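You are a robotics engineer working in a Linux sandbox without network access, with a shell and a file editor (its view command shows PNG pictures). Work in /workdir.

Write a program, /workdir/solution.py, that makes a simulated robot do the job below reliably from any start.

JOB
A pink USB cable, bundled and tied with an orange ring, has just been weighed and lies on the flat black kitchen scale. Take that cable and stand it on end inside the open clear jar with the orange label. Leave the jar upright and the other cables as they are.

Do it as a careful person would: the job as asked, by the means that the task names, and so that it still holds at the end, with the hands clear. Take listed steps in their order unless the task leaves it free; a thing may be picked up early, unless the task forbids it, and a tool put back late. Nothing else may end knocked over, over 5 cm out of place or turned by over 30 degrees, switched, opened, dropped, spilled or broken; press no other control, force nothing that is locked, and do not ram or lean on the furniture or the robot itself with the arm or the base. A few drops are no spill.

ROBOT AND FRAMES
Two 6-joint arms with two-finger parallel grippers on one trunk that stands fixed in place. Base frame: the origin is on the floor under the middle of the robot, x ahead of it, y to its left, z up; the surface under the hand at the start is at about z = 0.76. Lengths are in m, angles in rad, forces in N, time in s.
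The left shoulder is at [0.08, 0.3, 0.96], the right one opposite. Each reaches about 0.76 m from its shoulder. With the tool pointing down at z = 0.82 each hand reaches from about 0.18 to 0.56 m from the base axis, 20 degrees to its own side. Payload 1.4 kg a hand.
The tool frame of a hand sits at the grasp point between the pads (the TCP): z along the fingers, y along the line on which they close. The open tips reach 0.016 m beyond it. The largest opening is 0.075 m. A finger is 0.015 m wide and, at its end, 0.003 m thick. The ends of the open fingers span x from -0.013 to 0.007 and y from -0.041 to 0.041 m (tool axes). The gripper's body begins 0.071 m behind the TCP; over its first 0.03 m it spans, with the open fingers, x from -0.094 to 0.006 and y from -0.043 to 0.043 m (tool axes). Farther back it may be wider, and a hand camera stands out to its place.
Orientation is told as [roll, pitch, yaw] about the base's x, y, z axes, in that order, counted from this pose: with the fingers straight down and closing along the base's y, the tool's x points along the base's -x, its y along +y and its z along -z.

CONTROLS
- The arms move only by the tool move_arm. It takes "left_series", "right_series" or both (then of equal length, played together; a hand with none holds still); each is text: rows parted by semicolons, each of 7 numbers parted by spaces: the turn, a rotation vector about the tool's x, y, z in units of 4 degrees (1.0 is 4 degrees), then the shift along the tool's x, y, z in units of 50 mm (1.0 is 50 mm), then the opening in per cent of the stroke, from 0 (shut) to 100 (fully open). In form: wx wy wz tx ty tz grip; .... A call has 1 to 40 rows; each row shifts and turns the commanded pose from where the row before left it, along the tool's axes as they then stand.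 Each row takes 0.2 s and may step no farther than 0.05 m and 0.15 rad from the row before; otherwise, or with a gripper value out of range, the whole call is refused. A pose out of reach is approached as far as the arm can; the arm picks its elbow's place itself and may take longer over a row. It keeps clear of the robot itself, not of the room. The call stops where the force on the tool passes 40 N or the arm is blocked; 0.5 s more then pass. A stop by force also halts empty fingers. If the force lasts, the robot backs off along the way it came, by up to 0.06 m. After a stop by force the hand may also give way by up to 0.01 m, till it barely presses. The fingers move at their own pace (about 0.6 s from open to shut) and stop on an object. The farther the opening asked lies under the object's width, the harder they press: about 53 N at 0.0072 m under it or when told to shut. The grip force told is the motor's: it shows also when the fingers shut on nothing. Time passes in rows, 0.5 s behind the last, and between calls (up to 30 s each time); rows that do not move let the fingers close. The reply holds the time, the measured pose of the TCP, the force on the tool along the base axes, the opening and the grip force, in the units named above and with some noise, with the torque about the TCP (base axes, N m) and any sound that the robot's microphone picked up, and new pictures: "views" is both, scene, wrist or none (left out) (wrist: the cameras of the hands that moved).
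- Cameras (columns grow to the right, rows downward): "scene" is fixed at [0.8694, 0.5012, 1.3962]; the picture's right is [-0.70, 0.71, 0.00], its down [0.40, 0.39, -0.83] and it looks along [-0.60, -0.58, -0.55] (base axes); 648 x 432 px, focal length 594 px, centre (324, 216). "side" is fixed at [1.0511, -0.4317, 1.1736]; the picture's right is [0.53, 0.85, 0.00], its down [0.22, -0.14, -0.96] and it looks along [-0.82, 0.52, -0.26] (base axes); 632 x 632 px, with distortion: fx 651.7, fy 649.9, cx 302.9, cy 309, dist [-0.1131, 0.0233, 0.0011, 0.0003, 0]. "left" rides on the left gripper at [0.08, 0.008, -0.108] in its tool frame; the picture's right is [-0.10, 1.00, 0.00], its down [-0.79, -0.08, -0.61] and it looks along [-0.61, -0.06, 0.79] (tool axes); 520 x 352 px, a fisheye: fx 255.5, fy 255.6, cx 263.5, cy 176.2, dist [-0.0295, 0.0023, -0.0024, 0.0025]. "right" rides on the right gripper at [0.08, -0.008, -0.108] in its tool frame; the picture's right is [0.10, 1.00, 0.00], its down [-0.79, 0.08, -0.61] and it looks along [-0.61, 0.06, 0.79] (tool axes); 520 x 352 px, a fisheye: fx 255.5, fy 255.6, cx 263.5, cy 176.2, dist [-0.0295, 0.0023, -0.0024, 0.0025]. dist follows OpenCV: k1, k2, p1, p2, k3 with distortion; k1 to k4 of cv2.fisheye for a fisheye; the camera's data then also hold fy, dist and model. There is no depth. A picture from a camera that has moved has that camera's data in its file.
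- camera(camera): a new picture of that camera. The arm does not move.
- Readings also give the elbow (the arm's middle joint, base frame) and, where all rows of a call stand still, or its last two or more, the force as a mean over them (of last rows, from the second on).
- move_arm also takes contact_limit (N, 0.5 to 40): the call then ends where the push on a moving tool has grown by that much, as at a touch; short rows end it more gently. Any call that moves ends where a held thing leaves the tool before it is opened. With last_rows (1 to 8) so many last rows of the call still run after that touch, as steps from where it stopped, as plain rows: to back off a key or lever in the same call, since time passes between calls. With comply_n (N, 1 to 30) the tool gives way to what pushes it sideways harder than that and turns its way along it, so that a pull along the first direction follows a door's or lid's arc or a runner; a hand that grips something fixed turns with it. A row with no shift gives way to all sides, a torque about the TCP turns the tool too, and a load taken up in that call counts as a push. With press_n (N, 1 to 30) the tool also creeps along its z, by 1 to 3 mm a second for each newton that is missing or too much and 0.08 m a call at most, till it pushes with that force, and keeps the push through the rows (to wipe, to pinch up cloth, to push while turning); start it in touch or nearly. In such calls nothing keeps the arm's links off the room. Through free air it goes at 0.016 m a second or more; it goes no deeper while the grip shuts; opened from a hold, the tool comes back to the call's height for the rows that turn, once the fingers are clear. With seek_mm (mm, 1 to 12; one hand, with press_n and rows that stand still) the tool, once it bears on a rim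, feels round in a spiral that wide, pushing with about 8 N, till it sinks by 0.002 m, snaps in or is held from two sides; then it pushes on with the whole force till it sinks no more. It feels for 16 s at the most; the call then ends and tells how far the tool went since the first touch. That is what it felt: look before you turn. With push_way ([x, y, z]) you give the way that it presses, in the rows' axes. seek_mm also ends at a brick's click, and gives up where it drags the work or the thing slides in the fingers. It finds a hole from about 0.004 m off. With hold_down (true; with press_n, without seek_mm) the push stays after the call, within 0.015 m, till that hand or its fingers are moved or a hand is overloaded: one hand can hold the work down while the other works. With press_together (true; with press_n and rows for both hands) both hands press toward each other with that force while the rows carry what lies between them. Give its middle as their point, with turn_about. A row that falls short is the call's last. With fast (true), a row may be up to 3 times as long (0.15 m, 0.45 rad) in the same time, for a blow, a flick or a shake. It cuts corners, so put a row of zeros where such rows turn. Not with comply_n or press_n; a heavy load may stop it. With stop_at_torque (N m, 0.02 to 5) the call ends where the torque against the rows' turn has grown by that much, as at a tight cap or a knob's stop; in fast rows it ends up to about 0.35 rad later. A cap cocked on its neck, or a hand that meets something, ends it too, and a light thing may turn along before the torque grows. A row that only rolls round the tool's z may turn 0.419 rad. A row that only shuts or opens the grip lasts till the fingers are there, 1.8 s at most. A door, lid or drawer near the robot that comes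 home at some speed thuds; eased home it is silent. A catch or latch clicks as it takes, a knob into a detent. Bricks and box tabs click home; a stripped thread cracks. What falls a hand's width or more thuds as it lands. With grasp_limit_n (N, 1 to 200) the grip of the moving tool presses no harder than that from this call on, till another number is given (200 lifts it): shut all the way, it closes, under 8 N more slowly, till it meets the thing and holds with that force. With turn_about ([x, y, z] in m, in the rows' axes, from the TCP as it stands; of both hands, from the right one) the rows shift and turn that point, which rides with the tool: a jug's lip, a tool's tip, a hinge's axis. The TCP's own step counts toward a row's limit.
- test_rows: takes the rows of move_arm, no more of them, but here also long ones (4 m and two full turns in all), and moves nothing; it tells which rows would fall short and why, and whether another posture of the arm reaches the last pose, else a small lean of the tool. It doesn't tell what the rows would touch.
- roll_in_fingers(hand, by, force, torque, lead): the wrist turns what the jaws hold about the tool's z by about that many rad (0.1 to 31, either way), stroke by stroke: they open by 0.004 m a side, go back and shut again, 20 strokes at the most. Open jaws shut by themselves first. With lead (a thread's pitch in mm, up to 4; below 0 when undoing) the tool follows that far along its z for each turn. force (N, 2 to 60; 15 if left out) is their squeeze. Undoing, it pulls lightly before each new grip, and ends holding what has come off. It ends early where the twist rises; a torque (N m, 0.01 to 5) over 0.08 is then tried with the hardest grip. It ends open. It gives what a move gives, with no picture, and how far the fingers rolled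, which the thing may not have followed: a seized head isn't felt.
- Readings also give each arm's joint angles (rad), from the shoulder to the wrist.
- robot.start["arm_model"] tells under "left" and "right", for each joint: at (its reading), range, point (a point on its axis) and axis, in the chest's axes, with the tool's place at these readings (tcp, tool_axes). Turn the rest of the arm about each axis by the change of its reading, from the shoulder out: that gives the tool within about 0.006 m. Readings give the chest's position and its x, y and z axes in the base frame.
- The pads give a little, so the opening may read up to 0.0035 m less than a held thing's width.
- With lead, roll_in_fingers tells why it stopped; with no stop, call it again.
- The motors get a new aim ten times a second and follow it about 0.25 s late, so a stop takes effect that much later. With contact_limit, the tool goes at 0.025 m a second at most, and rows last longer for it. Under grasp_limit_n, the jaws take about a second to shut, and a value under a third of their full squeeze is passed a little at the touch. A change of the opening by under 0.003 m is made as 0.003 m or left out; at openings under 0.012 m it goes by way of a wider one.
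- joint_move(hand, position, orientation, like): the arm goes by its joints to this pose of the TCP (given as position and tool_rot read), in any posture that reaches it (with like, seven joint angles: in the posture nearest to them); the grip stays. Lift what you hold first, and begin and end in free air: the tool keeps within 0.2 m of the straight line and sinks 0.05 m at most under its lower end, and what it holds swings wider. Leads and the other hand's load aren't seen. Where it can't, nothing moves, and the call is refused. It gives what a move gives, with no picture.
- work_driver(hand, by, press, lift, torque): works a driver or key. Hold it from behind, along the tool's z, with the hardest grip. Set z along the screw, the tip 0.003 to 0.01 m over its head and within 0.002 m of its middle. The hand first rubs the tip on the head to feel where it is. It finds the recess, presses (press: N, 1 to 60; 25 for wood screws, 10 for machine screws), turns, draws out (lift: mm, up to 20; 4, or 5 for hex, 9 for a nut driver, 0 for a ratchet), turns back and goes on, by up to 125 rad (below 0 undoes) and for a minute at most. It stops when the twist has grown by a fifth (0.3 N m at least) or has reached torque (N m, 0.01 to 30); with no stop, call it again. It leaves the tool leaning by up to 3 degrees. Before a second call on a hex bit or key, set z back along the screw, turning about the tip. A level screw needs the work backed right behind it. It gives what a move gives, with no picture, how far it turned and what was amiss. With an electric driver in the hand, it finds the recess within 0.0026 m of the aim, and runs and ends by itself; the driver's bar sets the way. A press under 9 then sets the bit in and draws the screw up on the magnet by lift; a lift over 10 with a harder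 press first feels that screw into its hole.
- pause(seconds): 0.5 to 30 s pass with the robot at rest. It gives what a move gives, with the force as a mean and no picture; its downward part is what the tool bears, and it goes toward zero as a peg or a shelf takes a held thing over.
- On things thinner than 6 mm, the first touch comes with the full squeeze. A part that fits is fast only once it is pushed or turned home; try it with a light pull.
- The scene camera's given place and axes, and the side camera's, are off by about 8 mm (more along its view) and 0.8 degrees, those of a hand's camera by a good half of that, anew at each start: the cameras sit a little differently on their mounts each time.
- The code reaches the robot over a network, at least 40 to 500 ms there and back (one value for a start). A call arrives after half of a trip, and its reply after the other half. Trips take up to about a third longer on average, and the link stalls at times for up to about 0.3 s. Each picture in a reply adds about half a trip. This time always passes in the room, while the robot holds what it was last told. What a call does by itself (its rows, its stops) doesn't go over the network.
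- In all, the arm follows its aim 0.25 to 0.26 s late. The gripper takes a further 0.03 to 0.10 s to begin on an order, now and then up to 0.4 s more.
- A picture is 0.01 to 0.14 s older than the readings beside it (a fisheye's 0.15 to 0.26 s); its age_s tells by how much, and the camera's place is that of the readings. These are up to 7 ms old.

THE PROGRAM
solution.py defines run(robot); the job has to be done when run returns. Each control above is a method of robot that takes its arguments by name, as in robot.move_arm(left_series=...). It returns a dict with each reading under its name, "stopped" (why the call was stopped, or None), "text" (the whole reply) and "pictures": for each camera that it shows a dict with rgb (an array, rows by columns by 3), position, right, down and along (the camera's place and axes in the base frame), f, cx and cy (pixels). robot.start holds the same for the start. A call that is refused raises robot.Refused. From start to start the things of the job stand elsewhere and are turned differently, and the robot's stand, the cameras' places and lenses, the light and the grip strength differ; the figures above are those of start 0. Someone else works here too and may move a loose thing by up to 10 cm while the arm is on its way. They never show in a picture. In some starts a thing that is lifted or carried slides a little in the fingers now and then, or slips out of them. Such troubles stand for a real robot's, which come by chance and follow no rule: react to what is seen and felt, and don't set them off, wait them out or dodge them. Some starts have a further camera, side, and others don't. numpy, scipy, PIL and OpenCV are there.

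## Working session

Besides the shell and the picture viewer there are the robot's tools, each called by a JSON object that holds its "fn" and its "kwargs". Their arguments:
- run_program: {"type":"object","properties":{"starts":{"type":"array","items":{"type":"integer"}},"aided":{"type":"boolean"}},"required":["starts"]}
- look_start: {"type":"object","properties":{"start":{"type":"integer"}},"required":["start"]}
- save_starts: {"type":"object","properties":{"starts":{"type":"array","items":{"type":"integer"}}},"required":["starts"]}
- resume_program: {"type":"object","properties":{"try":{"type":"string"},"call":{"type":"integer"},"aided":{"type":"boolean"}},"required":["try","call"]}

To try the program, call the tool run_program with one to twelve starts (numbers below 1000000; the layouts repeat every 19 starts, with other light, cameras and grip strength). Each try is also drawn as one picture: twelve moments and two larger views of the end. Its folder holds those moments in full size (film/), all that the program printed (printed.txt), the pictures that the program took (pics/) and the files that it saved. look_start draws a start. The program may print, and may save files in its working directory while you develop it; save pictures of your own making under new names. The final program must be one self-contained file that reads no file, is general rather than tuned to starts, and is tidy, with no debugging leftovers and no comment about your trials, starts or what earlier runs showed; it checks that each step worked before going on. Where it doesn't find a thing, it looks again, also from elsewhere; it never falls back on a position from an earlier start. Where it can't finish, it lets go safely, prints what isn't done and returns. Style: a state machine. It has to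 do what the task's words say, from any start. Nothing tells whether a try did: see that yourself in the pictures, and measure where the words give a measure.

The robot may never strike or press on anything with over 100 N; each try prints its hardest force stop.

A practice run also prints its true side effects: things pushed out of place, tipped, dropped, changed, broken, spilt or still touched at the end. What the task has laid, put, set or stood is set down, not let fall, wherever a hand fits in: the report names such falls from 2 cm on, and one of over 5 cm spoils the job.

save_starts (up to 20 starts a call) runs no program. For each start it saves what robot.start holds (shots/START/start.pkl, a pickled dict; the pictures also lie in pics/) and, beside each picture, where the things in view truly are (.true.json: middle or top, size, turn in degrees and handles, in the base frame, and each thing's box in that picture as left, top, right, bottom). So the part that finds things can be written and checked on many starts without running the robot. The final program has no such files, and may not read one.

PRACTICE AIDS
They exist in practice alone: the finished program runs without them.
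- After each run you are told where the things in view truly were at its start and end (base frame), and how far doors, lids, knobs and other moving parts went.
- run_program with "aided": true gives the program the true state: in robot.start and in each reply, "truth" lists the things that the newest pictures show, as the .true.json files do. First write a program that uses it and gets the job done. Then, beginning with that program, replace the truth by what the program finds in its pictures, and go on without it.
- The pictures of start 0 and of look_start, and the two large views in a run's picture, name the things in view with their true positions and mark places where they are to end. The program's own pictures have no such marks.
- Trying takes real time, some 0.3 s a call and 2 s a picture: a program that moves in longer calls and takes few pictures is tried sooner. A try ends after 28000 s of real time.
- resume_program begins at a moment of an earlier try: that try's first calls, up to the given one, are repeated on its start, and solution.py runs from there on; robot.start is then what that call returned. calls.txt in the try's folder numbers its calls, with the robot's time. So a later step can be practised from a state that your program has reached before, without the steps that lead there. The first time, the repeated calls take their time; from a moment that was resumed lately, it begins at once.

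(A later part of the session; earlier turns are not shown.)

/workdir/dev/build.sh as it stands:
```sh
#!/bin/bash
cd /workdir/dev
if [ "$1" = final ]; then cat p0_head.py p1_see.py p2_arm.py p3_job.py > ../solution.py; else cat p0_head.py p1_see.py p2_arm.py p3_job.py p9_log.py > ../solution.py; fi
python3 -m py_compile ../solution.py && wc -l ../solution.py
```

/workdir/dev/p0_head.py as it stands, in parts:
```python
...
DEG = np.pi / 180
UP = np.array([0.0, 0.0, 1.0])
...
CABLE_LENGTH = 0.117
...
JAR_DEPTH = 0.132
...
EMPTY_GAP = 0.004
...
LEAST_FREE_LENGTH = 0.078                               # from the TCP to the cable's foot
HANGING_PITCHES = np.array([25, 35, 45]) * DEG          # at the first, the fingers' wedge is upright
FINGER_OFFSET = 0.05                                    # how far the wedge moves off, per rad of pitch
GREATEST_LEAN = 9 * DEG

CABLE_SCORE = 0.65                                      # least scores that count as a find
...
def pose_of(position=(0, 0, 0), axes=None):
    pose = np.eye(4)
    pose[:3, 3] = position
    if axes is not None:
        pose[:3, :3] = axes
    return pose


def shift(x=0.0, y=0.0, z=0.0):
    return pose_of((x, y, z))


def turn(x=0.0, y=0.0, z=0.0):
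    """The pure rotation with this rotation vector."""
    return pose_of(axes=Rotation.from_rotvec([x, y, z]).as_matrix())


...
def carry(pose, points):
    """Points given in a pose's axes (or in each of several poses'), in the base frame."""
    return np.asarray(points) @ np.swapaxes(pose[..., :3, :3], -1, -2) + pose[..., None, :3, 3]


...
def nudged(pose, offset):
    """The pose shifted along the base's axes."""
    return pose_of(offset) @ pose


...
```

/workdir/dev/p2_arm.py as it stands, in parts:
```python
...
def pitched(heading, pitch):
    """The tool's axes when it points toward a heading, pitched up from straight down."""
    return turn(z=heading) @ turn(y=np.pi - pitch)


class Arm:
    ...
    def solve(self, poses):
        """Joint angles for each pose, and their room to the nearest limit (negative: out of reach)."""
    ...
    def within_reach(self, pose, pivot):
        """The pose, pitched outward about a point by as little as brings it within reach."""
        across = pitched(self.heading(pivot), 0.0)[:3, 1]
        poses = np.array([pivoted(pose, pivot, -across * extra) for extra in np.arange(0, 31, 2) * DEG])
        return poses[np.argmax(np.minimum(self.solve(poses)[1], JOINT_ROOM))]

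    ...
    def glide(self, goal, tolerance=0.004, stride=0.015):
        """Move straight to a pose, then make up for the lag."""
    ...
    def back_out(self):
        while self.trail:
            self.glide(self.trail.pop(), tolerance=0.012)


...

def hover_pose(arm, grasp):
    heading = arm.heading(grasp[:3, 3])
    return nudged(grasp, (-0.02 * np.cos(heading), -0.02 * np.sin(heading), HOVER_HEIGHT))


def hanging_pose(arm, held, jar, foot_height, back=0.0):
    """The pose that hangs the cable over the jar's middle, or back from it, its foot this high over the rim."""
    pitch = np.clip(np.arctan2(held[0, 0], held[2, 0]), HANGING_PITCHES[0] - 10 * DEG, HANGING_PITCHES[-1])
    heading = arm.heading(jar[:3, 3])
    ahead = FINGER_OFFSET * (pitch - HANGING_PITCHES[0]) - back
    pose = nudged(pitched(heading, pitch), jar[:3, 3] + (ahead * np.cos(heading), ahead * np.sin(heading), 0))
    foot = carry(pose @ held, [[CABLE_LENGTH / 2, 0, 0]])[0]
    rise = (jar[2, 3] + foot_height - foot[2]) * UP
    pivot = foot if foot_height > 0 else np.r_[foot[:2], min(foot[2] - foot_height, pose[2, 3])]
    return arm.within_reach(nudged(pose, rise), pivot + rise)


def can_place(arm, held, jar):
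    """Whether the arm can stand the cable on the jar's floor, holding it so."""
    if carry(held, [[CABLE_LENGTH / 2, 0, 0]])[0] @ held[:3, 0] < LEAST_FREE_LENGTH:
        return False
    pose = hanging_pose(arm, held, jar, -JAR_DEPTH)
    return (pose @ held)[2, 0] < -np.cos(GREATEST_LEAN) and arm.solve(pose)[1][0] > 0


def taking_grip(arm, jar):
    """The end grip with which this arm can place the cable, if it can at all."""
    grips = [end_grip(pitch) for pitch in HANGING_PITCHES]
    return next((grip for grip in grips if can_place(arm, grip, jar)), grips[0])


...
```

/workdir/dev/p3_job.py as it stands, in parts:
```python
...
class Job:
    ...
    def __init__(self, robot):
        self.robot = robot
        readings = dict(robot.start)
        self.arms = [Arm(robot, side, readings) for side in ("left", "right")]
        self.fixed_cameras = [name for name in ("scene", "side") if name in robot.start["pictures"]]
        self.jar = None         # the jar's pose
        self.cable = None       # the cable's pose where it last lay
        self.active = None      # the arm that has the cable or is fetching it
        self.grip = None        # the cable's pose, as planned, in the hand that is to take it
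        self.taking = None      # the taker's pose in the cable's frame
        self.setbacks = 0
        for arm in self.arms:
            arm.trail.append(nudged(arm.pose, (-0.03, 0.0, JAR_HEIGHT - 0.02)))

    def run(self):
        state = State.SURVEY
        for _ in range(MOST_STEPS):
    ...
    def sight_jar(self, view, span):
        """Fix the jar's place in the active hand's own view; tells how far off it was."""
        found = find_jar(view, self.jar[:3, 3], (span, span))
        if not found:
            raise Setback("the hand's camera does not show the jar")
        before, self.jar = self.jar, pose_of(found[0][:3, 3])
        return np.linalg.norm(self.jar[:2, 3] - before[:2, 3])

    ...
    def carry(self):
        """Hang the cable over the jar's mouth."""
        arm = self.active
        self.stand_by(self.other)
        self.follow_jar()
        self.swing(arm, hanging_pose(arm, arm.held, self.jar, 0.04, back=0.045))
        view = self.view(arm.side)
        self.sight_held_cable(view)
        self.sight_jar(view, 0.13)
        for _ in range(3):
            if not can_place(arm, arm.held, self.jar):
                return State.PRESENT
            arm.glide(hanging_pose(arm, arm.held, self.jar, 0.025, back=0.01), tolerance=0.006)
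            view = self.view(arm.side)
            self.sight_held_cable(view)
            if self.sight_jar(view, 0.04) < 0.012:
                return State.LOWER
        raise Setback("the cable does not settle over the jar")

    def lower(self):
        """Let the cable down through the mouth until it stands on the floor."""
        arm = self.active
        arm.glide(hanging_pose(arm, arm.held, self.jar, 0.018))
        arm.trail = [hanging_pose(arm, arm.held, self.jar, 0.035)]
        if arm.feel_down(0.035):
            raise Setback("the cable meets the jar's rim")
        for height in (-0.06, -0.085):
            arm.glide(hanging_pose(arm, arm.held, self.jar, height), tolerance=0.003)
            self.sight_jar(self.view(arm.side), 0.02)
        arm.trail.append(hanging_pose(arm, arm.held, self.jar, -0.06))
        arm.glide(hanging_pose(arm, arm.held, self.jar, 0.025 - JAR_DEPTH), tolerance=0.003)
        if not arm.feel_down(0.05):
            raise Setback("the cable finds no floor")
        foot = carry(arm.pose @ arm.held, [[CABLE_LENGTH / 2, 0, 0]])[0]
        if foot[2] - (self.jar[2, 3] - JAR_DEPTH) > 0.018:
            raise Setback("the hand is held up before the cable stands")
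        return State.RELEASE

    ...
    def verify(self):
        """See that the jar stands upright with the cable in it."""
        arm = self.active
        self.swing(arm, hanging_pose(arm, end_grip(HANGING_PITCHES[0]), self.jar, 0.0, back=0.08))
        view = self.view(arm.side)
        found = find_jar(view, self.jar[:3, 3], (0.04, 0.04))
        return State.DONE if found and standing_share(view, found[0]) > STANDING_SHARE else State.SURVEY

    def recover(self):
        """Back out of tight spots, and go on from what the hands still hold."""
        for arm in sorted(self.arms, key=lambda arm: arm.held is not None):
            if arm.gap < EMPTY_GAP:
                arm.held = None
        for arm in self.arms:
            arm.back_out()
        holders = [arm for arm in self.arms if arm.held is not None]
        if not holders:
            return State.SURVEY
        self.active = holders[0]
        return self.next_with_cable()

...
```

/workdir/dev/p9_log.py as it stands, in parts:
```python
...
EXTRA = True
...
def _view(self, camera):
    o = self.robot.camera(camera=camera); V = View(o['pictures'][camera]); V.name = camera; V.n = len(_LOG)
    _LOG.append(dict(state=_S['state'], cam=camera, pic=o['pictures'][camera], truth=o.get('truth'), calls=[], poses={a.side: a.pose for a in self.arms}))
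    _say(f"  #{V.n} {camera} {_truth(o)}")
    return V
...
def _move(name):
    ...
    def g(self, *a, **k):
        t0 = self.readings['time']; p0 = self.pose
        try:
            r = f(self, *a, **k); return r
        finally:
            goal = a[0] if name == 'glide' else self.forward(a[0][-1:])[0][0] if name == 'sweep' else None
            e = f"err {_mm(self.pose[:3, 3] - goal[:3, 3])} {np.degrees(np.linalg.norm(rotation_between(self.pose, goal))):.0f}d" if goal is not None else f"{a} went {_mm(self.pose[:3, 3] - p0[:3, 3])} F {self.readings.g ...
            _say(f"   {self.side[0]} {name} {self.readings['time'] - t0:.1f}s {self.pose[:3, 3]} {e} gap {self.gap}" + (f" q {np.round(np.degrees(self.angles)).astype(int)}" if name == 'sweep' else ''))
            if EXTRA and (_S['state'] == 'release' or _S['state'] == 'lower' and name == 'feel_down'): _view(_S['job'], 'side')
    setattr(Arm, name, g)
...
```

View /workdir/v/a.png

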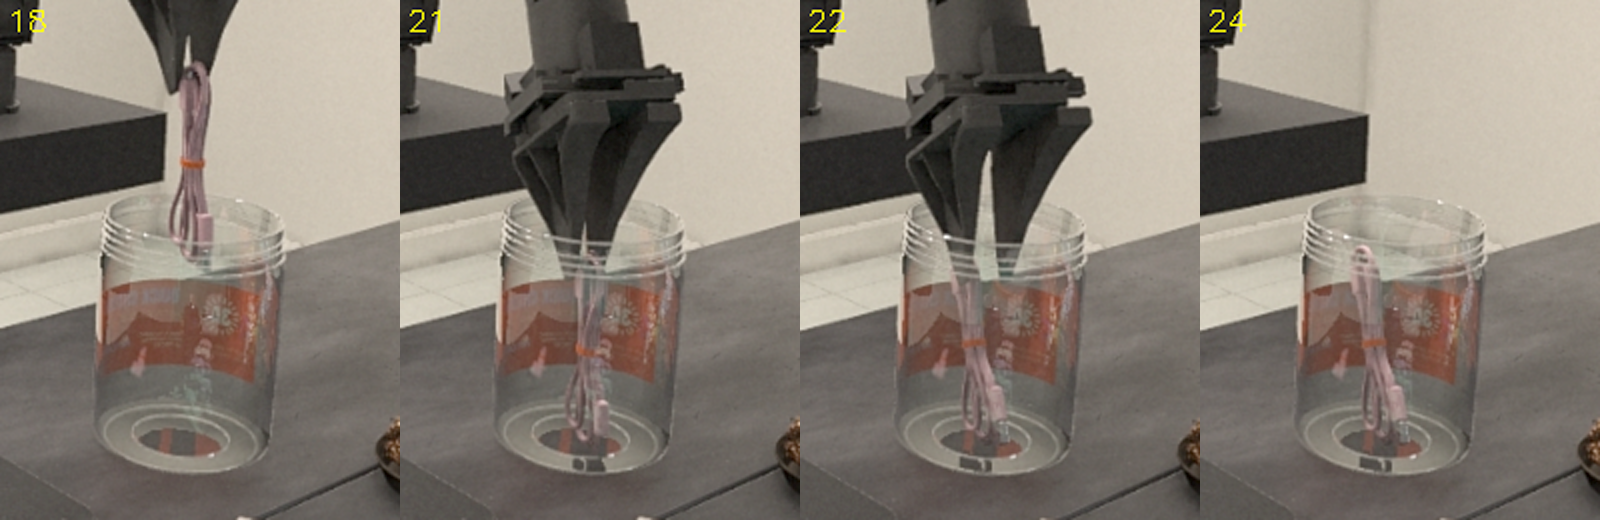

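```bash
cd /workdir/dev && python3 - <<'E'
import re
def sub(f,a,b):
    s=open(f).read(); assert s.count(a)==1,(f,a,s.count(a)); open(f,'w').write(s.replace(a,b))
sub('p2_arm.py','''    pitch = np.clip(np.arctan2(held[0, 0], held[2, 0]), HANGING_PITCHES[0] - 10 * DEG, HANGING_PITCHES[-1])
    heading = arm.heading(jar[:3, 3])
    ahead = FINGER_OFFSET * (pitch - HANGING_PITCHES[0]) - back
    pose = nudged(pitched(heading, pitch), jar[:3, 3] + (ahead * np.cos(heading), ahead * np.sin(heading), 0))
    foot = carry(pose @ held, [[CABLE_LENGTH / 2, 0, 0]])[0]
    rise = (jar[2, 3] + foot_height - foot[2]) * UP
    pivot = foot if foot_height > 0 else np.r_[foot[:2], min(foot[2] - foot_height, pose[2, 3])]
    return arm.within_reach(nudged(pose, rise), pivot + rise)
''','''    pitch = np.clip(np.arctan2(held[0, 0], held[2, 0]) + REST_LEAN, *HANGING_PITCH_RANGE)
    ahead = FINGER_OFFSET * (pitch - HANGING_PITCHES[0]) - REST_OFFSET - back
    pose = turn(z=arm.heading(jar[:3, 3])) @ shift(ahead) @ pitched(0.0, pitch)
    foot = foot_of(pose @ held)
    pose = nudged(pose, (foot_height - foot[2]) * UP)
    pivot = np.r_[foot[:2], min(max(foot_height, 0.0), pose[2, 3])]
    return arm.within_reach(jar @ pose, carry(jar, [pivot])[0])
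''')
sub('p2_arm.py','''    if carry(held, [[CABLE_LENGTH / 2, 0, 0]])[0] @ held[:3, 0] < LEAST_FREE_LENGTH:
        return False
    pose = hanging_pose(arm, held, jar, -JAR_DEPTH)
    return (pose @ held)[2, 0] < -np.cos(GREATEST_LEAN) and arm.solve(pose)[1][0] > 0
''','''    if foot_of(held) @ held[:3, 0] < LEAST_FREE_LENGTH:
        return False
    pose = hanging_pose(arm, held, jar, -JAR_DEPTH)
    return (pose @ held)[:3, 0] @ jar[:3, 2] < -np.cos(GREATEST_LEAN) and arm.solve(pose)[1][0] > 0
''')
sub('p2_arm.py','''def hover_pose(arm, grasp):''','''def foot_of(cable):
    """The end of a cable that its x axis points to."""
    return carry(cable, [[CABLE_LENGTH / 2, 0, 0]])[0]


def hover_pose(arm, grasp):''')
sub('p2_arm.py','''            self.glide(self.trail.pop(), tolerance=0.012)
''','''            self.glide(self.trail[-1], tolerance=0.012)
            self.trail.pop()
''')
sub('p0_head.py','''GREATEST_LEAN = 9 * DEG
''','''HANGING_PITCH_RANGE = (15 * DEG, 48 * DEG)
REST_LEAN = 3 * DEG                                     # toward the near wall, on which the cable will rest
REST_OFFSET = 0.01
GREATEST_LEAN = 12 * DEG
''')
sub('p3_job.py','before, self.jar = self.jar, pose_of(found[0][:3, 3])','before, self.jar = self.jar, found[0]')
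sub('p3_job.py','''        foot = carry(arm.pose @ arm.held, [[CABLE_LENGTH / 2, 0, 0]])[0]
        if foot[2] - (self.jar[2, 3] - JAR_DEPTH) > 0.018:''','''        if foot_of(np.linalg.inv(self.jar) @ arm.pose @ arm.held)[2] > 0.018 - JAR_DEPTH:''')
sub('p3_job.py','''        for arm in sorted(self.arms, key=lambda arm: arm.held is not None):
            if arm.gap < EMPTY_GAP:
                arm.held = None
        for arm in self.arms:
            arm.back_out()
''','''        for arm in self.arms:
            if arm.gap < EMPTY_GAP:
                arm.held = None
            arm.back_out()
''')
sub('p3_job.py',"hanging_pose(arm, arm.held, self.jar, 0.025, back=0.01)","hanging_pose(arm, arm.held, self.jar, 0.025)")
sub('p3_job.py',"0.04, back=0.045)","0.04, back=0.035)")
sub('p3_job.py',"0.0, back=0.08)","0.0, back=0.07)")
sub('p9_log.py',"if EXTRA and (_S['state'] == 'release' or _S['state'] == 'lower' and name == 'feel_down'): _view(_S['job'], 'side')","if EXTRA and _S['state'] == 'lower' and name == 'feel_down' and a[0] == 0.05: _view(_S['job'], _S['job'].fixed_cameras[-1])")
E
./build.sh; cat t4.py | head -60
```

```text
1132 ../solution.py
import pickle,time,sys,types
exec(open('p0_head.py').read()+open('p1_see.py').read()+open('p2_arm.py').read())
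from reach import truth
np.set_printoptions(precision=3,suppress=True,linewidth=200)
def put(arm,q):
    P=arm.forward(q[None])[0][0];a=np.zeros(7);a[arm.joints]=q
    arm.readings.update({arm.side+'_position':P[:3,3],arm.side+'_tool_rot':Rotation.from_matrix(P[:3,:3]*[-1,1,-1]).as_euler('xyz'),arm.side+'_joint angles':a})
def sw(a,g,o,jar):
    p=plan_swing(a,g,o,jar);S=a.spheres(p,a.held);put(a,p[-1])
    return f"[{a.side[0]} j{room_to_jar(S,jar).min():.3f} t{room_to_table(S).min():.3f} o{room_between(S,o.spheres(o.angles,o.held)).min():.3f} L{np.linalg.norm(np.diff(p,axis=0),axis=1).sum():.1f}]"
def sim(s,c,j,yaw=np.pi/2):
    st=pickle.load(open(f'../shots/{s}/start.pkl','rb'));rd=dict(st);rb=types.SimpleNamespace(start=st)
    arms=[Arm(rb,k,rd) for k in('left','right')];jar=pose_of([j[0],j[1],0.896]);cable=pose_of(c)@turn(z=yaw)
    for a in arms: put(a,a.solve(a.lookout(*LOOKOUTS[0]))[0][0])
    t0=time.time();g,grip,lying=choose_pick(arms,cable,jar);t=arms[g is arms[0]];gr=lying@np.linalg.inv(grip)
    out=f"{s} {g.side} tilt {np.degrees(np.arcsin(grip[2,0])):.0f} roll {np.degrees(np.arcsin(grip[1,2])):.0f} x{lying[:2,0].round()} room {np.degrees(g.solve(gr)[1][0]):.0f} "+sw(g,hover_pose(g,gr),t,jar);g.held=grip
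    for n in range(3):
        eg=taking_grip(t,jar);give,taking=choose_meeting(g,t,eg,np.array([c[0]-0.03,c[1]+0.03,MEETING_Z]),jar);C=give@g.held
        out+=f"\n   beta {np.degrees(np.arcsin(eg[0,0])):.0f} at {C[:3,3]} ax {C[:3,0]} n {C[:3,2]} q {np.degrees(g.solve(give)[0][0]).round()} {np.degrees(t.solve(C@taking)[0][0]).round()} "+sw(g,give,t,jar)+sw(t,C@taking@shift(z=-TAKING_STANDOFFS[0]),g,jar)
        put(t,t.solve(C@taking)[0][0]);t.held=eg;g.held=None;put(g,g.solve(give@shift(z=-0.06))[0][0]);out+=sw(g,g.lookout(*LOOKOUTS[0]),t,jar);g,t=t,g
        if can_place(g,g.held,jar): break
    out+="\n   "+sw(g,hanging_pose(g,g.held,jar,0.03,0.04),t,jar)
    for h in(0.02,-0.02,-0.07,-0.132):
        P=hanging_pose(g,g.held,jar,h);out+=f" lean {np.degrees(np.arccos(min(1,-(P@g.held)[2,0]))):.0f}/{np.degrees(g.solve(P)[1][0]):.0f}"
    return out+f" {time.time()-t0:.1f}s"
if __name__=='__main__':
  for s in range(19):
    T=truth(s);print(sim(s,np.array(T['pink tied USB cable']['centre']),T['clear cable jar']['centre']))
```

```bash
cd /workdir/dev && python3 - <<'E'
def sub(f,a,b):
    s=open(f).read(); assert s.count(a)==1,(f,a,s.count(a)); open(f,'w').write(s.replace(a,b))
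sub('p2_arm.py','''def can_place(arm, held, jar):
    """Whether the arm can stand the cable on the jar's floor, holding it so."""''','''def can_place(arm, held, jar, lean=GREATEST_LEAN):
    """Whether the arm can stand the cable on the jar's floor, holding it so, within this lean."""''')
sub('p2_arm.py','-np.cos(GREATEST_LEAN) and','-np.cos(lean) and')
sub('p2_arm.py','''    return next((grip for grip in grips if can_place(arm, grip, jar)), grips[0])''','''    return next((grip for grip in grips if can_place(arm, grip, jar, GREATEST_LEAN / 2)), grips[-1])''')
sub('p0_head.py','GREATEST_LEAN = 12 * DEG','GREATEST_LEAN = 15 * DEG')
E
./build.sh; python3 t4.py | cut -c1-200
```

```text
1132 ../solution.py
0 right tilt 12 roll -0 x[0. 1.] room 18 [r j0.249 t0.074 o0.334 L2.4]
   beta 25 at [ 0.482 -0.141  0.923] ax [0.048 0.661 0.749] n [ 0.051 -0.751  0.659] q [-2. 45. 82. 61. 30. 86.] [37. 44. 64. 29. 76. 54.] [r j0.240 t0.063 o0.340 L0.9][l j0.131 t0.209 o0.048 L1.7][r 
   [l j0.029 t0.096 o0.146 L1.3] lean 3/21 lean 3/33 lean 3/44 lean 3/53 1.7s
1 right tilt 12 roll -0 x[0. 1.] room 18 [r j0.140 t0.074 o0.334 L2.4]
   beta 25 at [ 0.496 -0.105  0.939] ax [-0.038  0.753  0.657] n [ 0.046 -0.655  0.754] q [ 4. 44. 75. 61. 37. 91.] [32. 34. 83. 12. 72. 56.] [r j0.095 t0.065 o0.328 L0.7][l j0.096 t0.211 o0.048 L1.7]
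   [l j0.029 t0.116 o0.183 L1.4] lean 3/29 lean 3/39 lean 3/50 lean 3/60 1.7s
2 right tilt 12 roll 5 x[0. 1.] room 14 [r j0.214 t0.072 o0.307 L2.6]
   beta 25 at [ 0.531 -0.072  0.905] ax [-0.125  0.735  0.666] n [ 0.097 -0.659  0.746] q [ 7. 54. 65. 55. 36. 93.] [28. 36. 87.  5. 74. 56.] [r j0.187 t0.061 o0.315 L0.8][l j0.093 t0.177 o0.048 L1.7]
   [l j0.029 t0.082 o0.216 L1.5] lean 3/30 lean 3/40 lean 3/51 lean 3/64 1.6s
3 right tilt 3 roll -0 x[-0. -1.] room 27 [r j0.078 t0.074 o0.244 L1.5]
   beta 25 at [ 0.44  -0.062  0.935] ax [-0.129  0.529  0.839] n [ 0.2   -0.815  0.544] q [ 9. 43. 82. 63. 30. 81.] [39. 22. 91. 27. 92. 59.] [r j0.078 t0.050 o0.244 L2.7][l j0.120 t0.230 o0.048 L1.7]
   [l j0.029 t0.105 o0.182 L1.3] lean 3/26 lean 3/37 lean 3/47 lean 3/56 1.6s
4 right tilt 12 roll -0 x[0. 1.] room 18 [r j0.178 t0.074 o0.334 L2.4]
   beta 25 at [ 0.496 -0.105  0.939] ax [-0.038  0.753  0.657] n [ 0.046 -0.655  0.754] q [ 4. 44. 75. 61. 37. 91.] [32. 34. 83. 12. 72. 56.] [r j0.139 t0.065 o0.328 L0.7][l j0.101 t0.211 o0.048 L1.7]
   [l j0.029 t0.116 o0.183 L1.4] lean 3/32 lean 3/41 lean 3/52 lean 3/65 1.7s
5 right tilt 12 roll -0 x[0. 1.] room 18 [r j0.129 t0.074 o0.334 L2.4]
   beta 25 at [ 0.489 -0.126  0.911] ax [-0.005  0.632  0.775] n [-0.    -0.775  0.632] q [-0. 45. 86. 49. 27. 89.] [37. 41. 70. 24. 78. 51.] [r j0.090 t0.059 o0.340 L1.0][l j0.091 t0.198 o0.048 L1.7]
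   [l j0.029 t0.084 o0.163 L1.2] lean 3/21 lean 3/33 lean 3/44 lean 3/53 1.7s
6 right tilt 12 roll -0 x[0. 1.] room 18 [r j0.241 t0.074 o0.334 L2.4]
   beta 25 at [ 0.482 -0.141  0.923] ax [0.048 0.661 0.749] n [ 0.051 -0.751  0.659] q [-2. 45. 82. 61. 30. 86.] [37. 44. 64. 29. 76. 54.] [r j0.232 t0.063 o0.341 L0.9][l j0.128 t0.209 o0.048 L1.7][r 
   [l j0.029 t0.096 o0.146 L1.3] lean 3/22 lean 3/34 lean 3/45 lean 3/54 1.7s
7 right tilt 12 roll -0 x[0. 1.] room 25 [r j0.142 t0.074 o0.373 L2.3]
   beta 25 at [ 0.479 -0.154  0.925] ax [0.064 0.783 0.618] n [ 0.028 -0.621  0.783] q [-2. 39. 84. 60. 40. 90.] [36. 41. 76. 12. 68. 58.] [r j0.094 t0.065 o0.372 L0.7][l j0.080 t0.194 o0.048 L1.8][r 
   [l j0.029 t0.104 o0.143 L1.4] lean 3/29 lean 3/39 lean 3/50 lean 3/60 1.7s
8 right tilt 12 roll -0 x[0. 1.] room 18 [r j0.241 t0.074 o0.334 L2.4]
   beta 25 at [ 0.482 -0.141  0.923] ax [0.048 0.661 0.749] n [ 0.051 -0.751  0.659] q [-2. 45. 82. 61. 30. 86.] [37. 44. 64. 29. 76. 54.] [r j0.228 t0.063 o0.340 L0.9][l j0.119 t0.209 o0.048 L1.7][r 
   [l j0.029 t0.096 o0.146 L1.4] lean 3/33 lean 3/42 lean 3/53 lean 3/63 1.6s
9 right tilt 12 roll 5 x[0. 1.] room 19 [r j0.108 t0.072 o0.344 L2.5]
   beta 25 at [ 0.538 -0.107  0.917] ax [-0.127  0.662  0.738] n [ 0.042 -0.74   0.671] q [ 2. 53. 67. 53. 30. 89.] [33. 42. 71. 18. 80. 53.] [r j0.052 t0.062 o0.353 L0.9][l j0.088 t0.197 o0.048 L1.7]
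   [l j0.029 t0.091 o0.177 L1.3] lean 13/14 lean 9/11 lean 5/10 lean 3/18 1.7s
10 right tilt 12 roll 5 x[0. 1.] room 19 [r j0.260 t0.072 o0.344 L2.5]
   beta 25 at [ 0.54  -0.116  0.928] ax [-0.128  0.693  0.71 ] n [-0.006 -0.716  0.698] q [ 2. 50. 71. 50. 32. 91.] [33. 42. 70. 16. 78. 52.] [r j0.235 t0.064 o0.355 L0.9][l j0.119 t0.204 o0.048 L1.7]
   [l j0.029 t0.103 o0.174 L1.4] lean 3/25 lean 3/36 lean 3/47 lean 3/56 1.7s
11 right tilt 12 roll 5 x[0. 1.] room 14 [r j0.162 t0.072 o0.307 L2.6]
   beta 25 at [ 0.547 -0.098  0.955] ax [-0.167  0.663  0.729] n [-0.018 -0.742  0.67 ] q [ 3. 49. 67. 50. 30. 93.] [32. 39. 68. 20. 80. 50.] [r j0.143 t0.065 o0.315 L0.9][l j0.127 t0.232 o0.048 L1.6]
   [l j0.029 t0.129 o0.181 L1.2] lean 5/12 lean 3/19 lean 3/32 lean 3/42 1.6s
12 right tilt 12 roll -0 x[0. 1.] room 18 [r j0.174 t0.074 o0.334 L2.4]
   beta 25 at [ 0.489 -0.1    0.945] ax [0.014 0.656 0.755] n [ 0.081 -0.753  0.653] q [ 3. 45. 77. 61. 29. 91.] [33. 37. 69. 31. 75. 53.] [r j0.134 t0.065 o0.324 L0.9][l j0.126 t0.232 o0.048 L1.6][r 
   [l j0.029 t0.119 o0.173 L1.2] lean 3/13 lean 3/26 lean 3/38 lean 3/47 1.7s
13 right tilt 12 roll -0 x[0. 1.] room 12 [r j0.200 t0.074 o0.294 L2.5]
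   beta 25 at [ 0.491 -0.059  0.912] ax [-0.06   0.662  0.747] n [ 0.132 -0.737  0.663] q [ 9. 52. 72. 58. 30. 91.] [30. 31. 88. 17. 77. 54.] [r j0.162 t0.061 o0.295 L0.9][l j0.103 t0.197 o0.048 L1.6]
   [l j0.029 t0.086 o0.212 L1.3] lean 3/31 lean 3/41 lean 3/52 lean 3/65 1.7s
14 right tilt 12 roll 5 x[0. 1.] room 19 [r j0.248 t0.072 o0.344 L2.5]
   beta 25 at [ 0.522 -0.123  0.932] ax [-0.136  0.779  0.612] n [ 0.03  -0.614  0.789] q [ 2. 46. 70. 59. 40. 87.] [33. 37. 83.  3. 76. 59.] [r j0.228 t0.065 o0.354 L0.7][l j0.102 t0.196 o0.048 L1.8]
   [l j0.029 t0.111 o0.169 L1.6] lean 3/31 lean 3/40 lean 3/51 lean 3/64 1.7s
15 right tilt 12 roll -0 x[0. 1.] room 18 [r j0.188 t0.074 o0.334 L2.4]
   beta 25 at [ 0.489 -0.126  0.911] ax [-0.005  0.632  0.775] n [-0.    -0.775  0.632] q [-0. 45. 86. 49. 27. 89.] [37. 41. 70. 24. 78. 50.] [r j0.160 t0.059 o0.340 L1.0][l j0.102 t0.198 o0.048 L1.7]
   [l j0.029 t0.084 o0.163 L1.3] lean 3/32 lean 3/41 lean 3/52 lean 3/65 1.8s
16 right tilt 12 roll -0 x[0. 1.] room 18 [r j0.194 t0.074 o0.334 L2.4]
   beta 25 at [ 0.496 -0.105  0.939] ax [-0.038  0.753  0.657] n [ 0.046 -0.655  0.754] q [ 4. 44. 75. 61. 37. 91.] [32. 34. 83. 12. 72. 56.] [r j0.157 t0.065 o0.328 L0.7][l j0.103 t0.211 o0.048 L1.7]
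   [l j0.029 t0.116 o0.183 L1.4] lean 3/34 lean 3/43 lean 3/54 lean 3/60 1.7s
17 right tilt 12 roll -0 x[-0. -1.] room 32 [r j0.072 t0.074 o0.312 L1.4]
   beta 25 at [ 0.44  -0.164  0.927] ax [0.099 0.651 0.753] n [ 0.038 -0.759  0.65 ] q [-6. 36. 97. 59. 29. 83.] [41. 41. 67. 31. 76. 56.] [r j0.072 t0.038 o0.312 L2.9][l j0.103 t0.214 o0.048 L1.8][r 
   [l j0.029 t0.100 o0.117 L1.2] lean 3/23 lean 3/35 lean 3/45 lean 3/54 1.7s
18 right tilt 3 roll -0 x[-0. -1.] room 27 [r j0.127 t0.074 o0.244 L1.5]
   beta 25 at [ 0.44  -0.062  0.935] ax [-0.129  0.529  0.839] n [ 0.2   -0.815  0.544] q [ 9. 43. 82. 63. 30. 81.] [39. 22. 91. 27. 92. 59.] [r j0.127 t0.050 o0.244 L2.7][l j0.116 t0.230 o0.048 L1.7]
   [l j0.029 t0.105 o0.182 L1.3] lean 3/34 lean 3/43 lean 3/54 lean 3/60 1.6s
```

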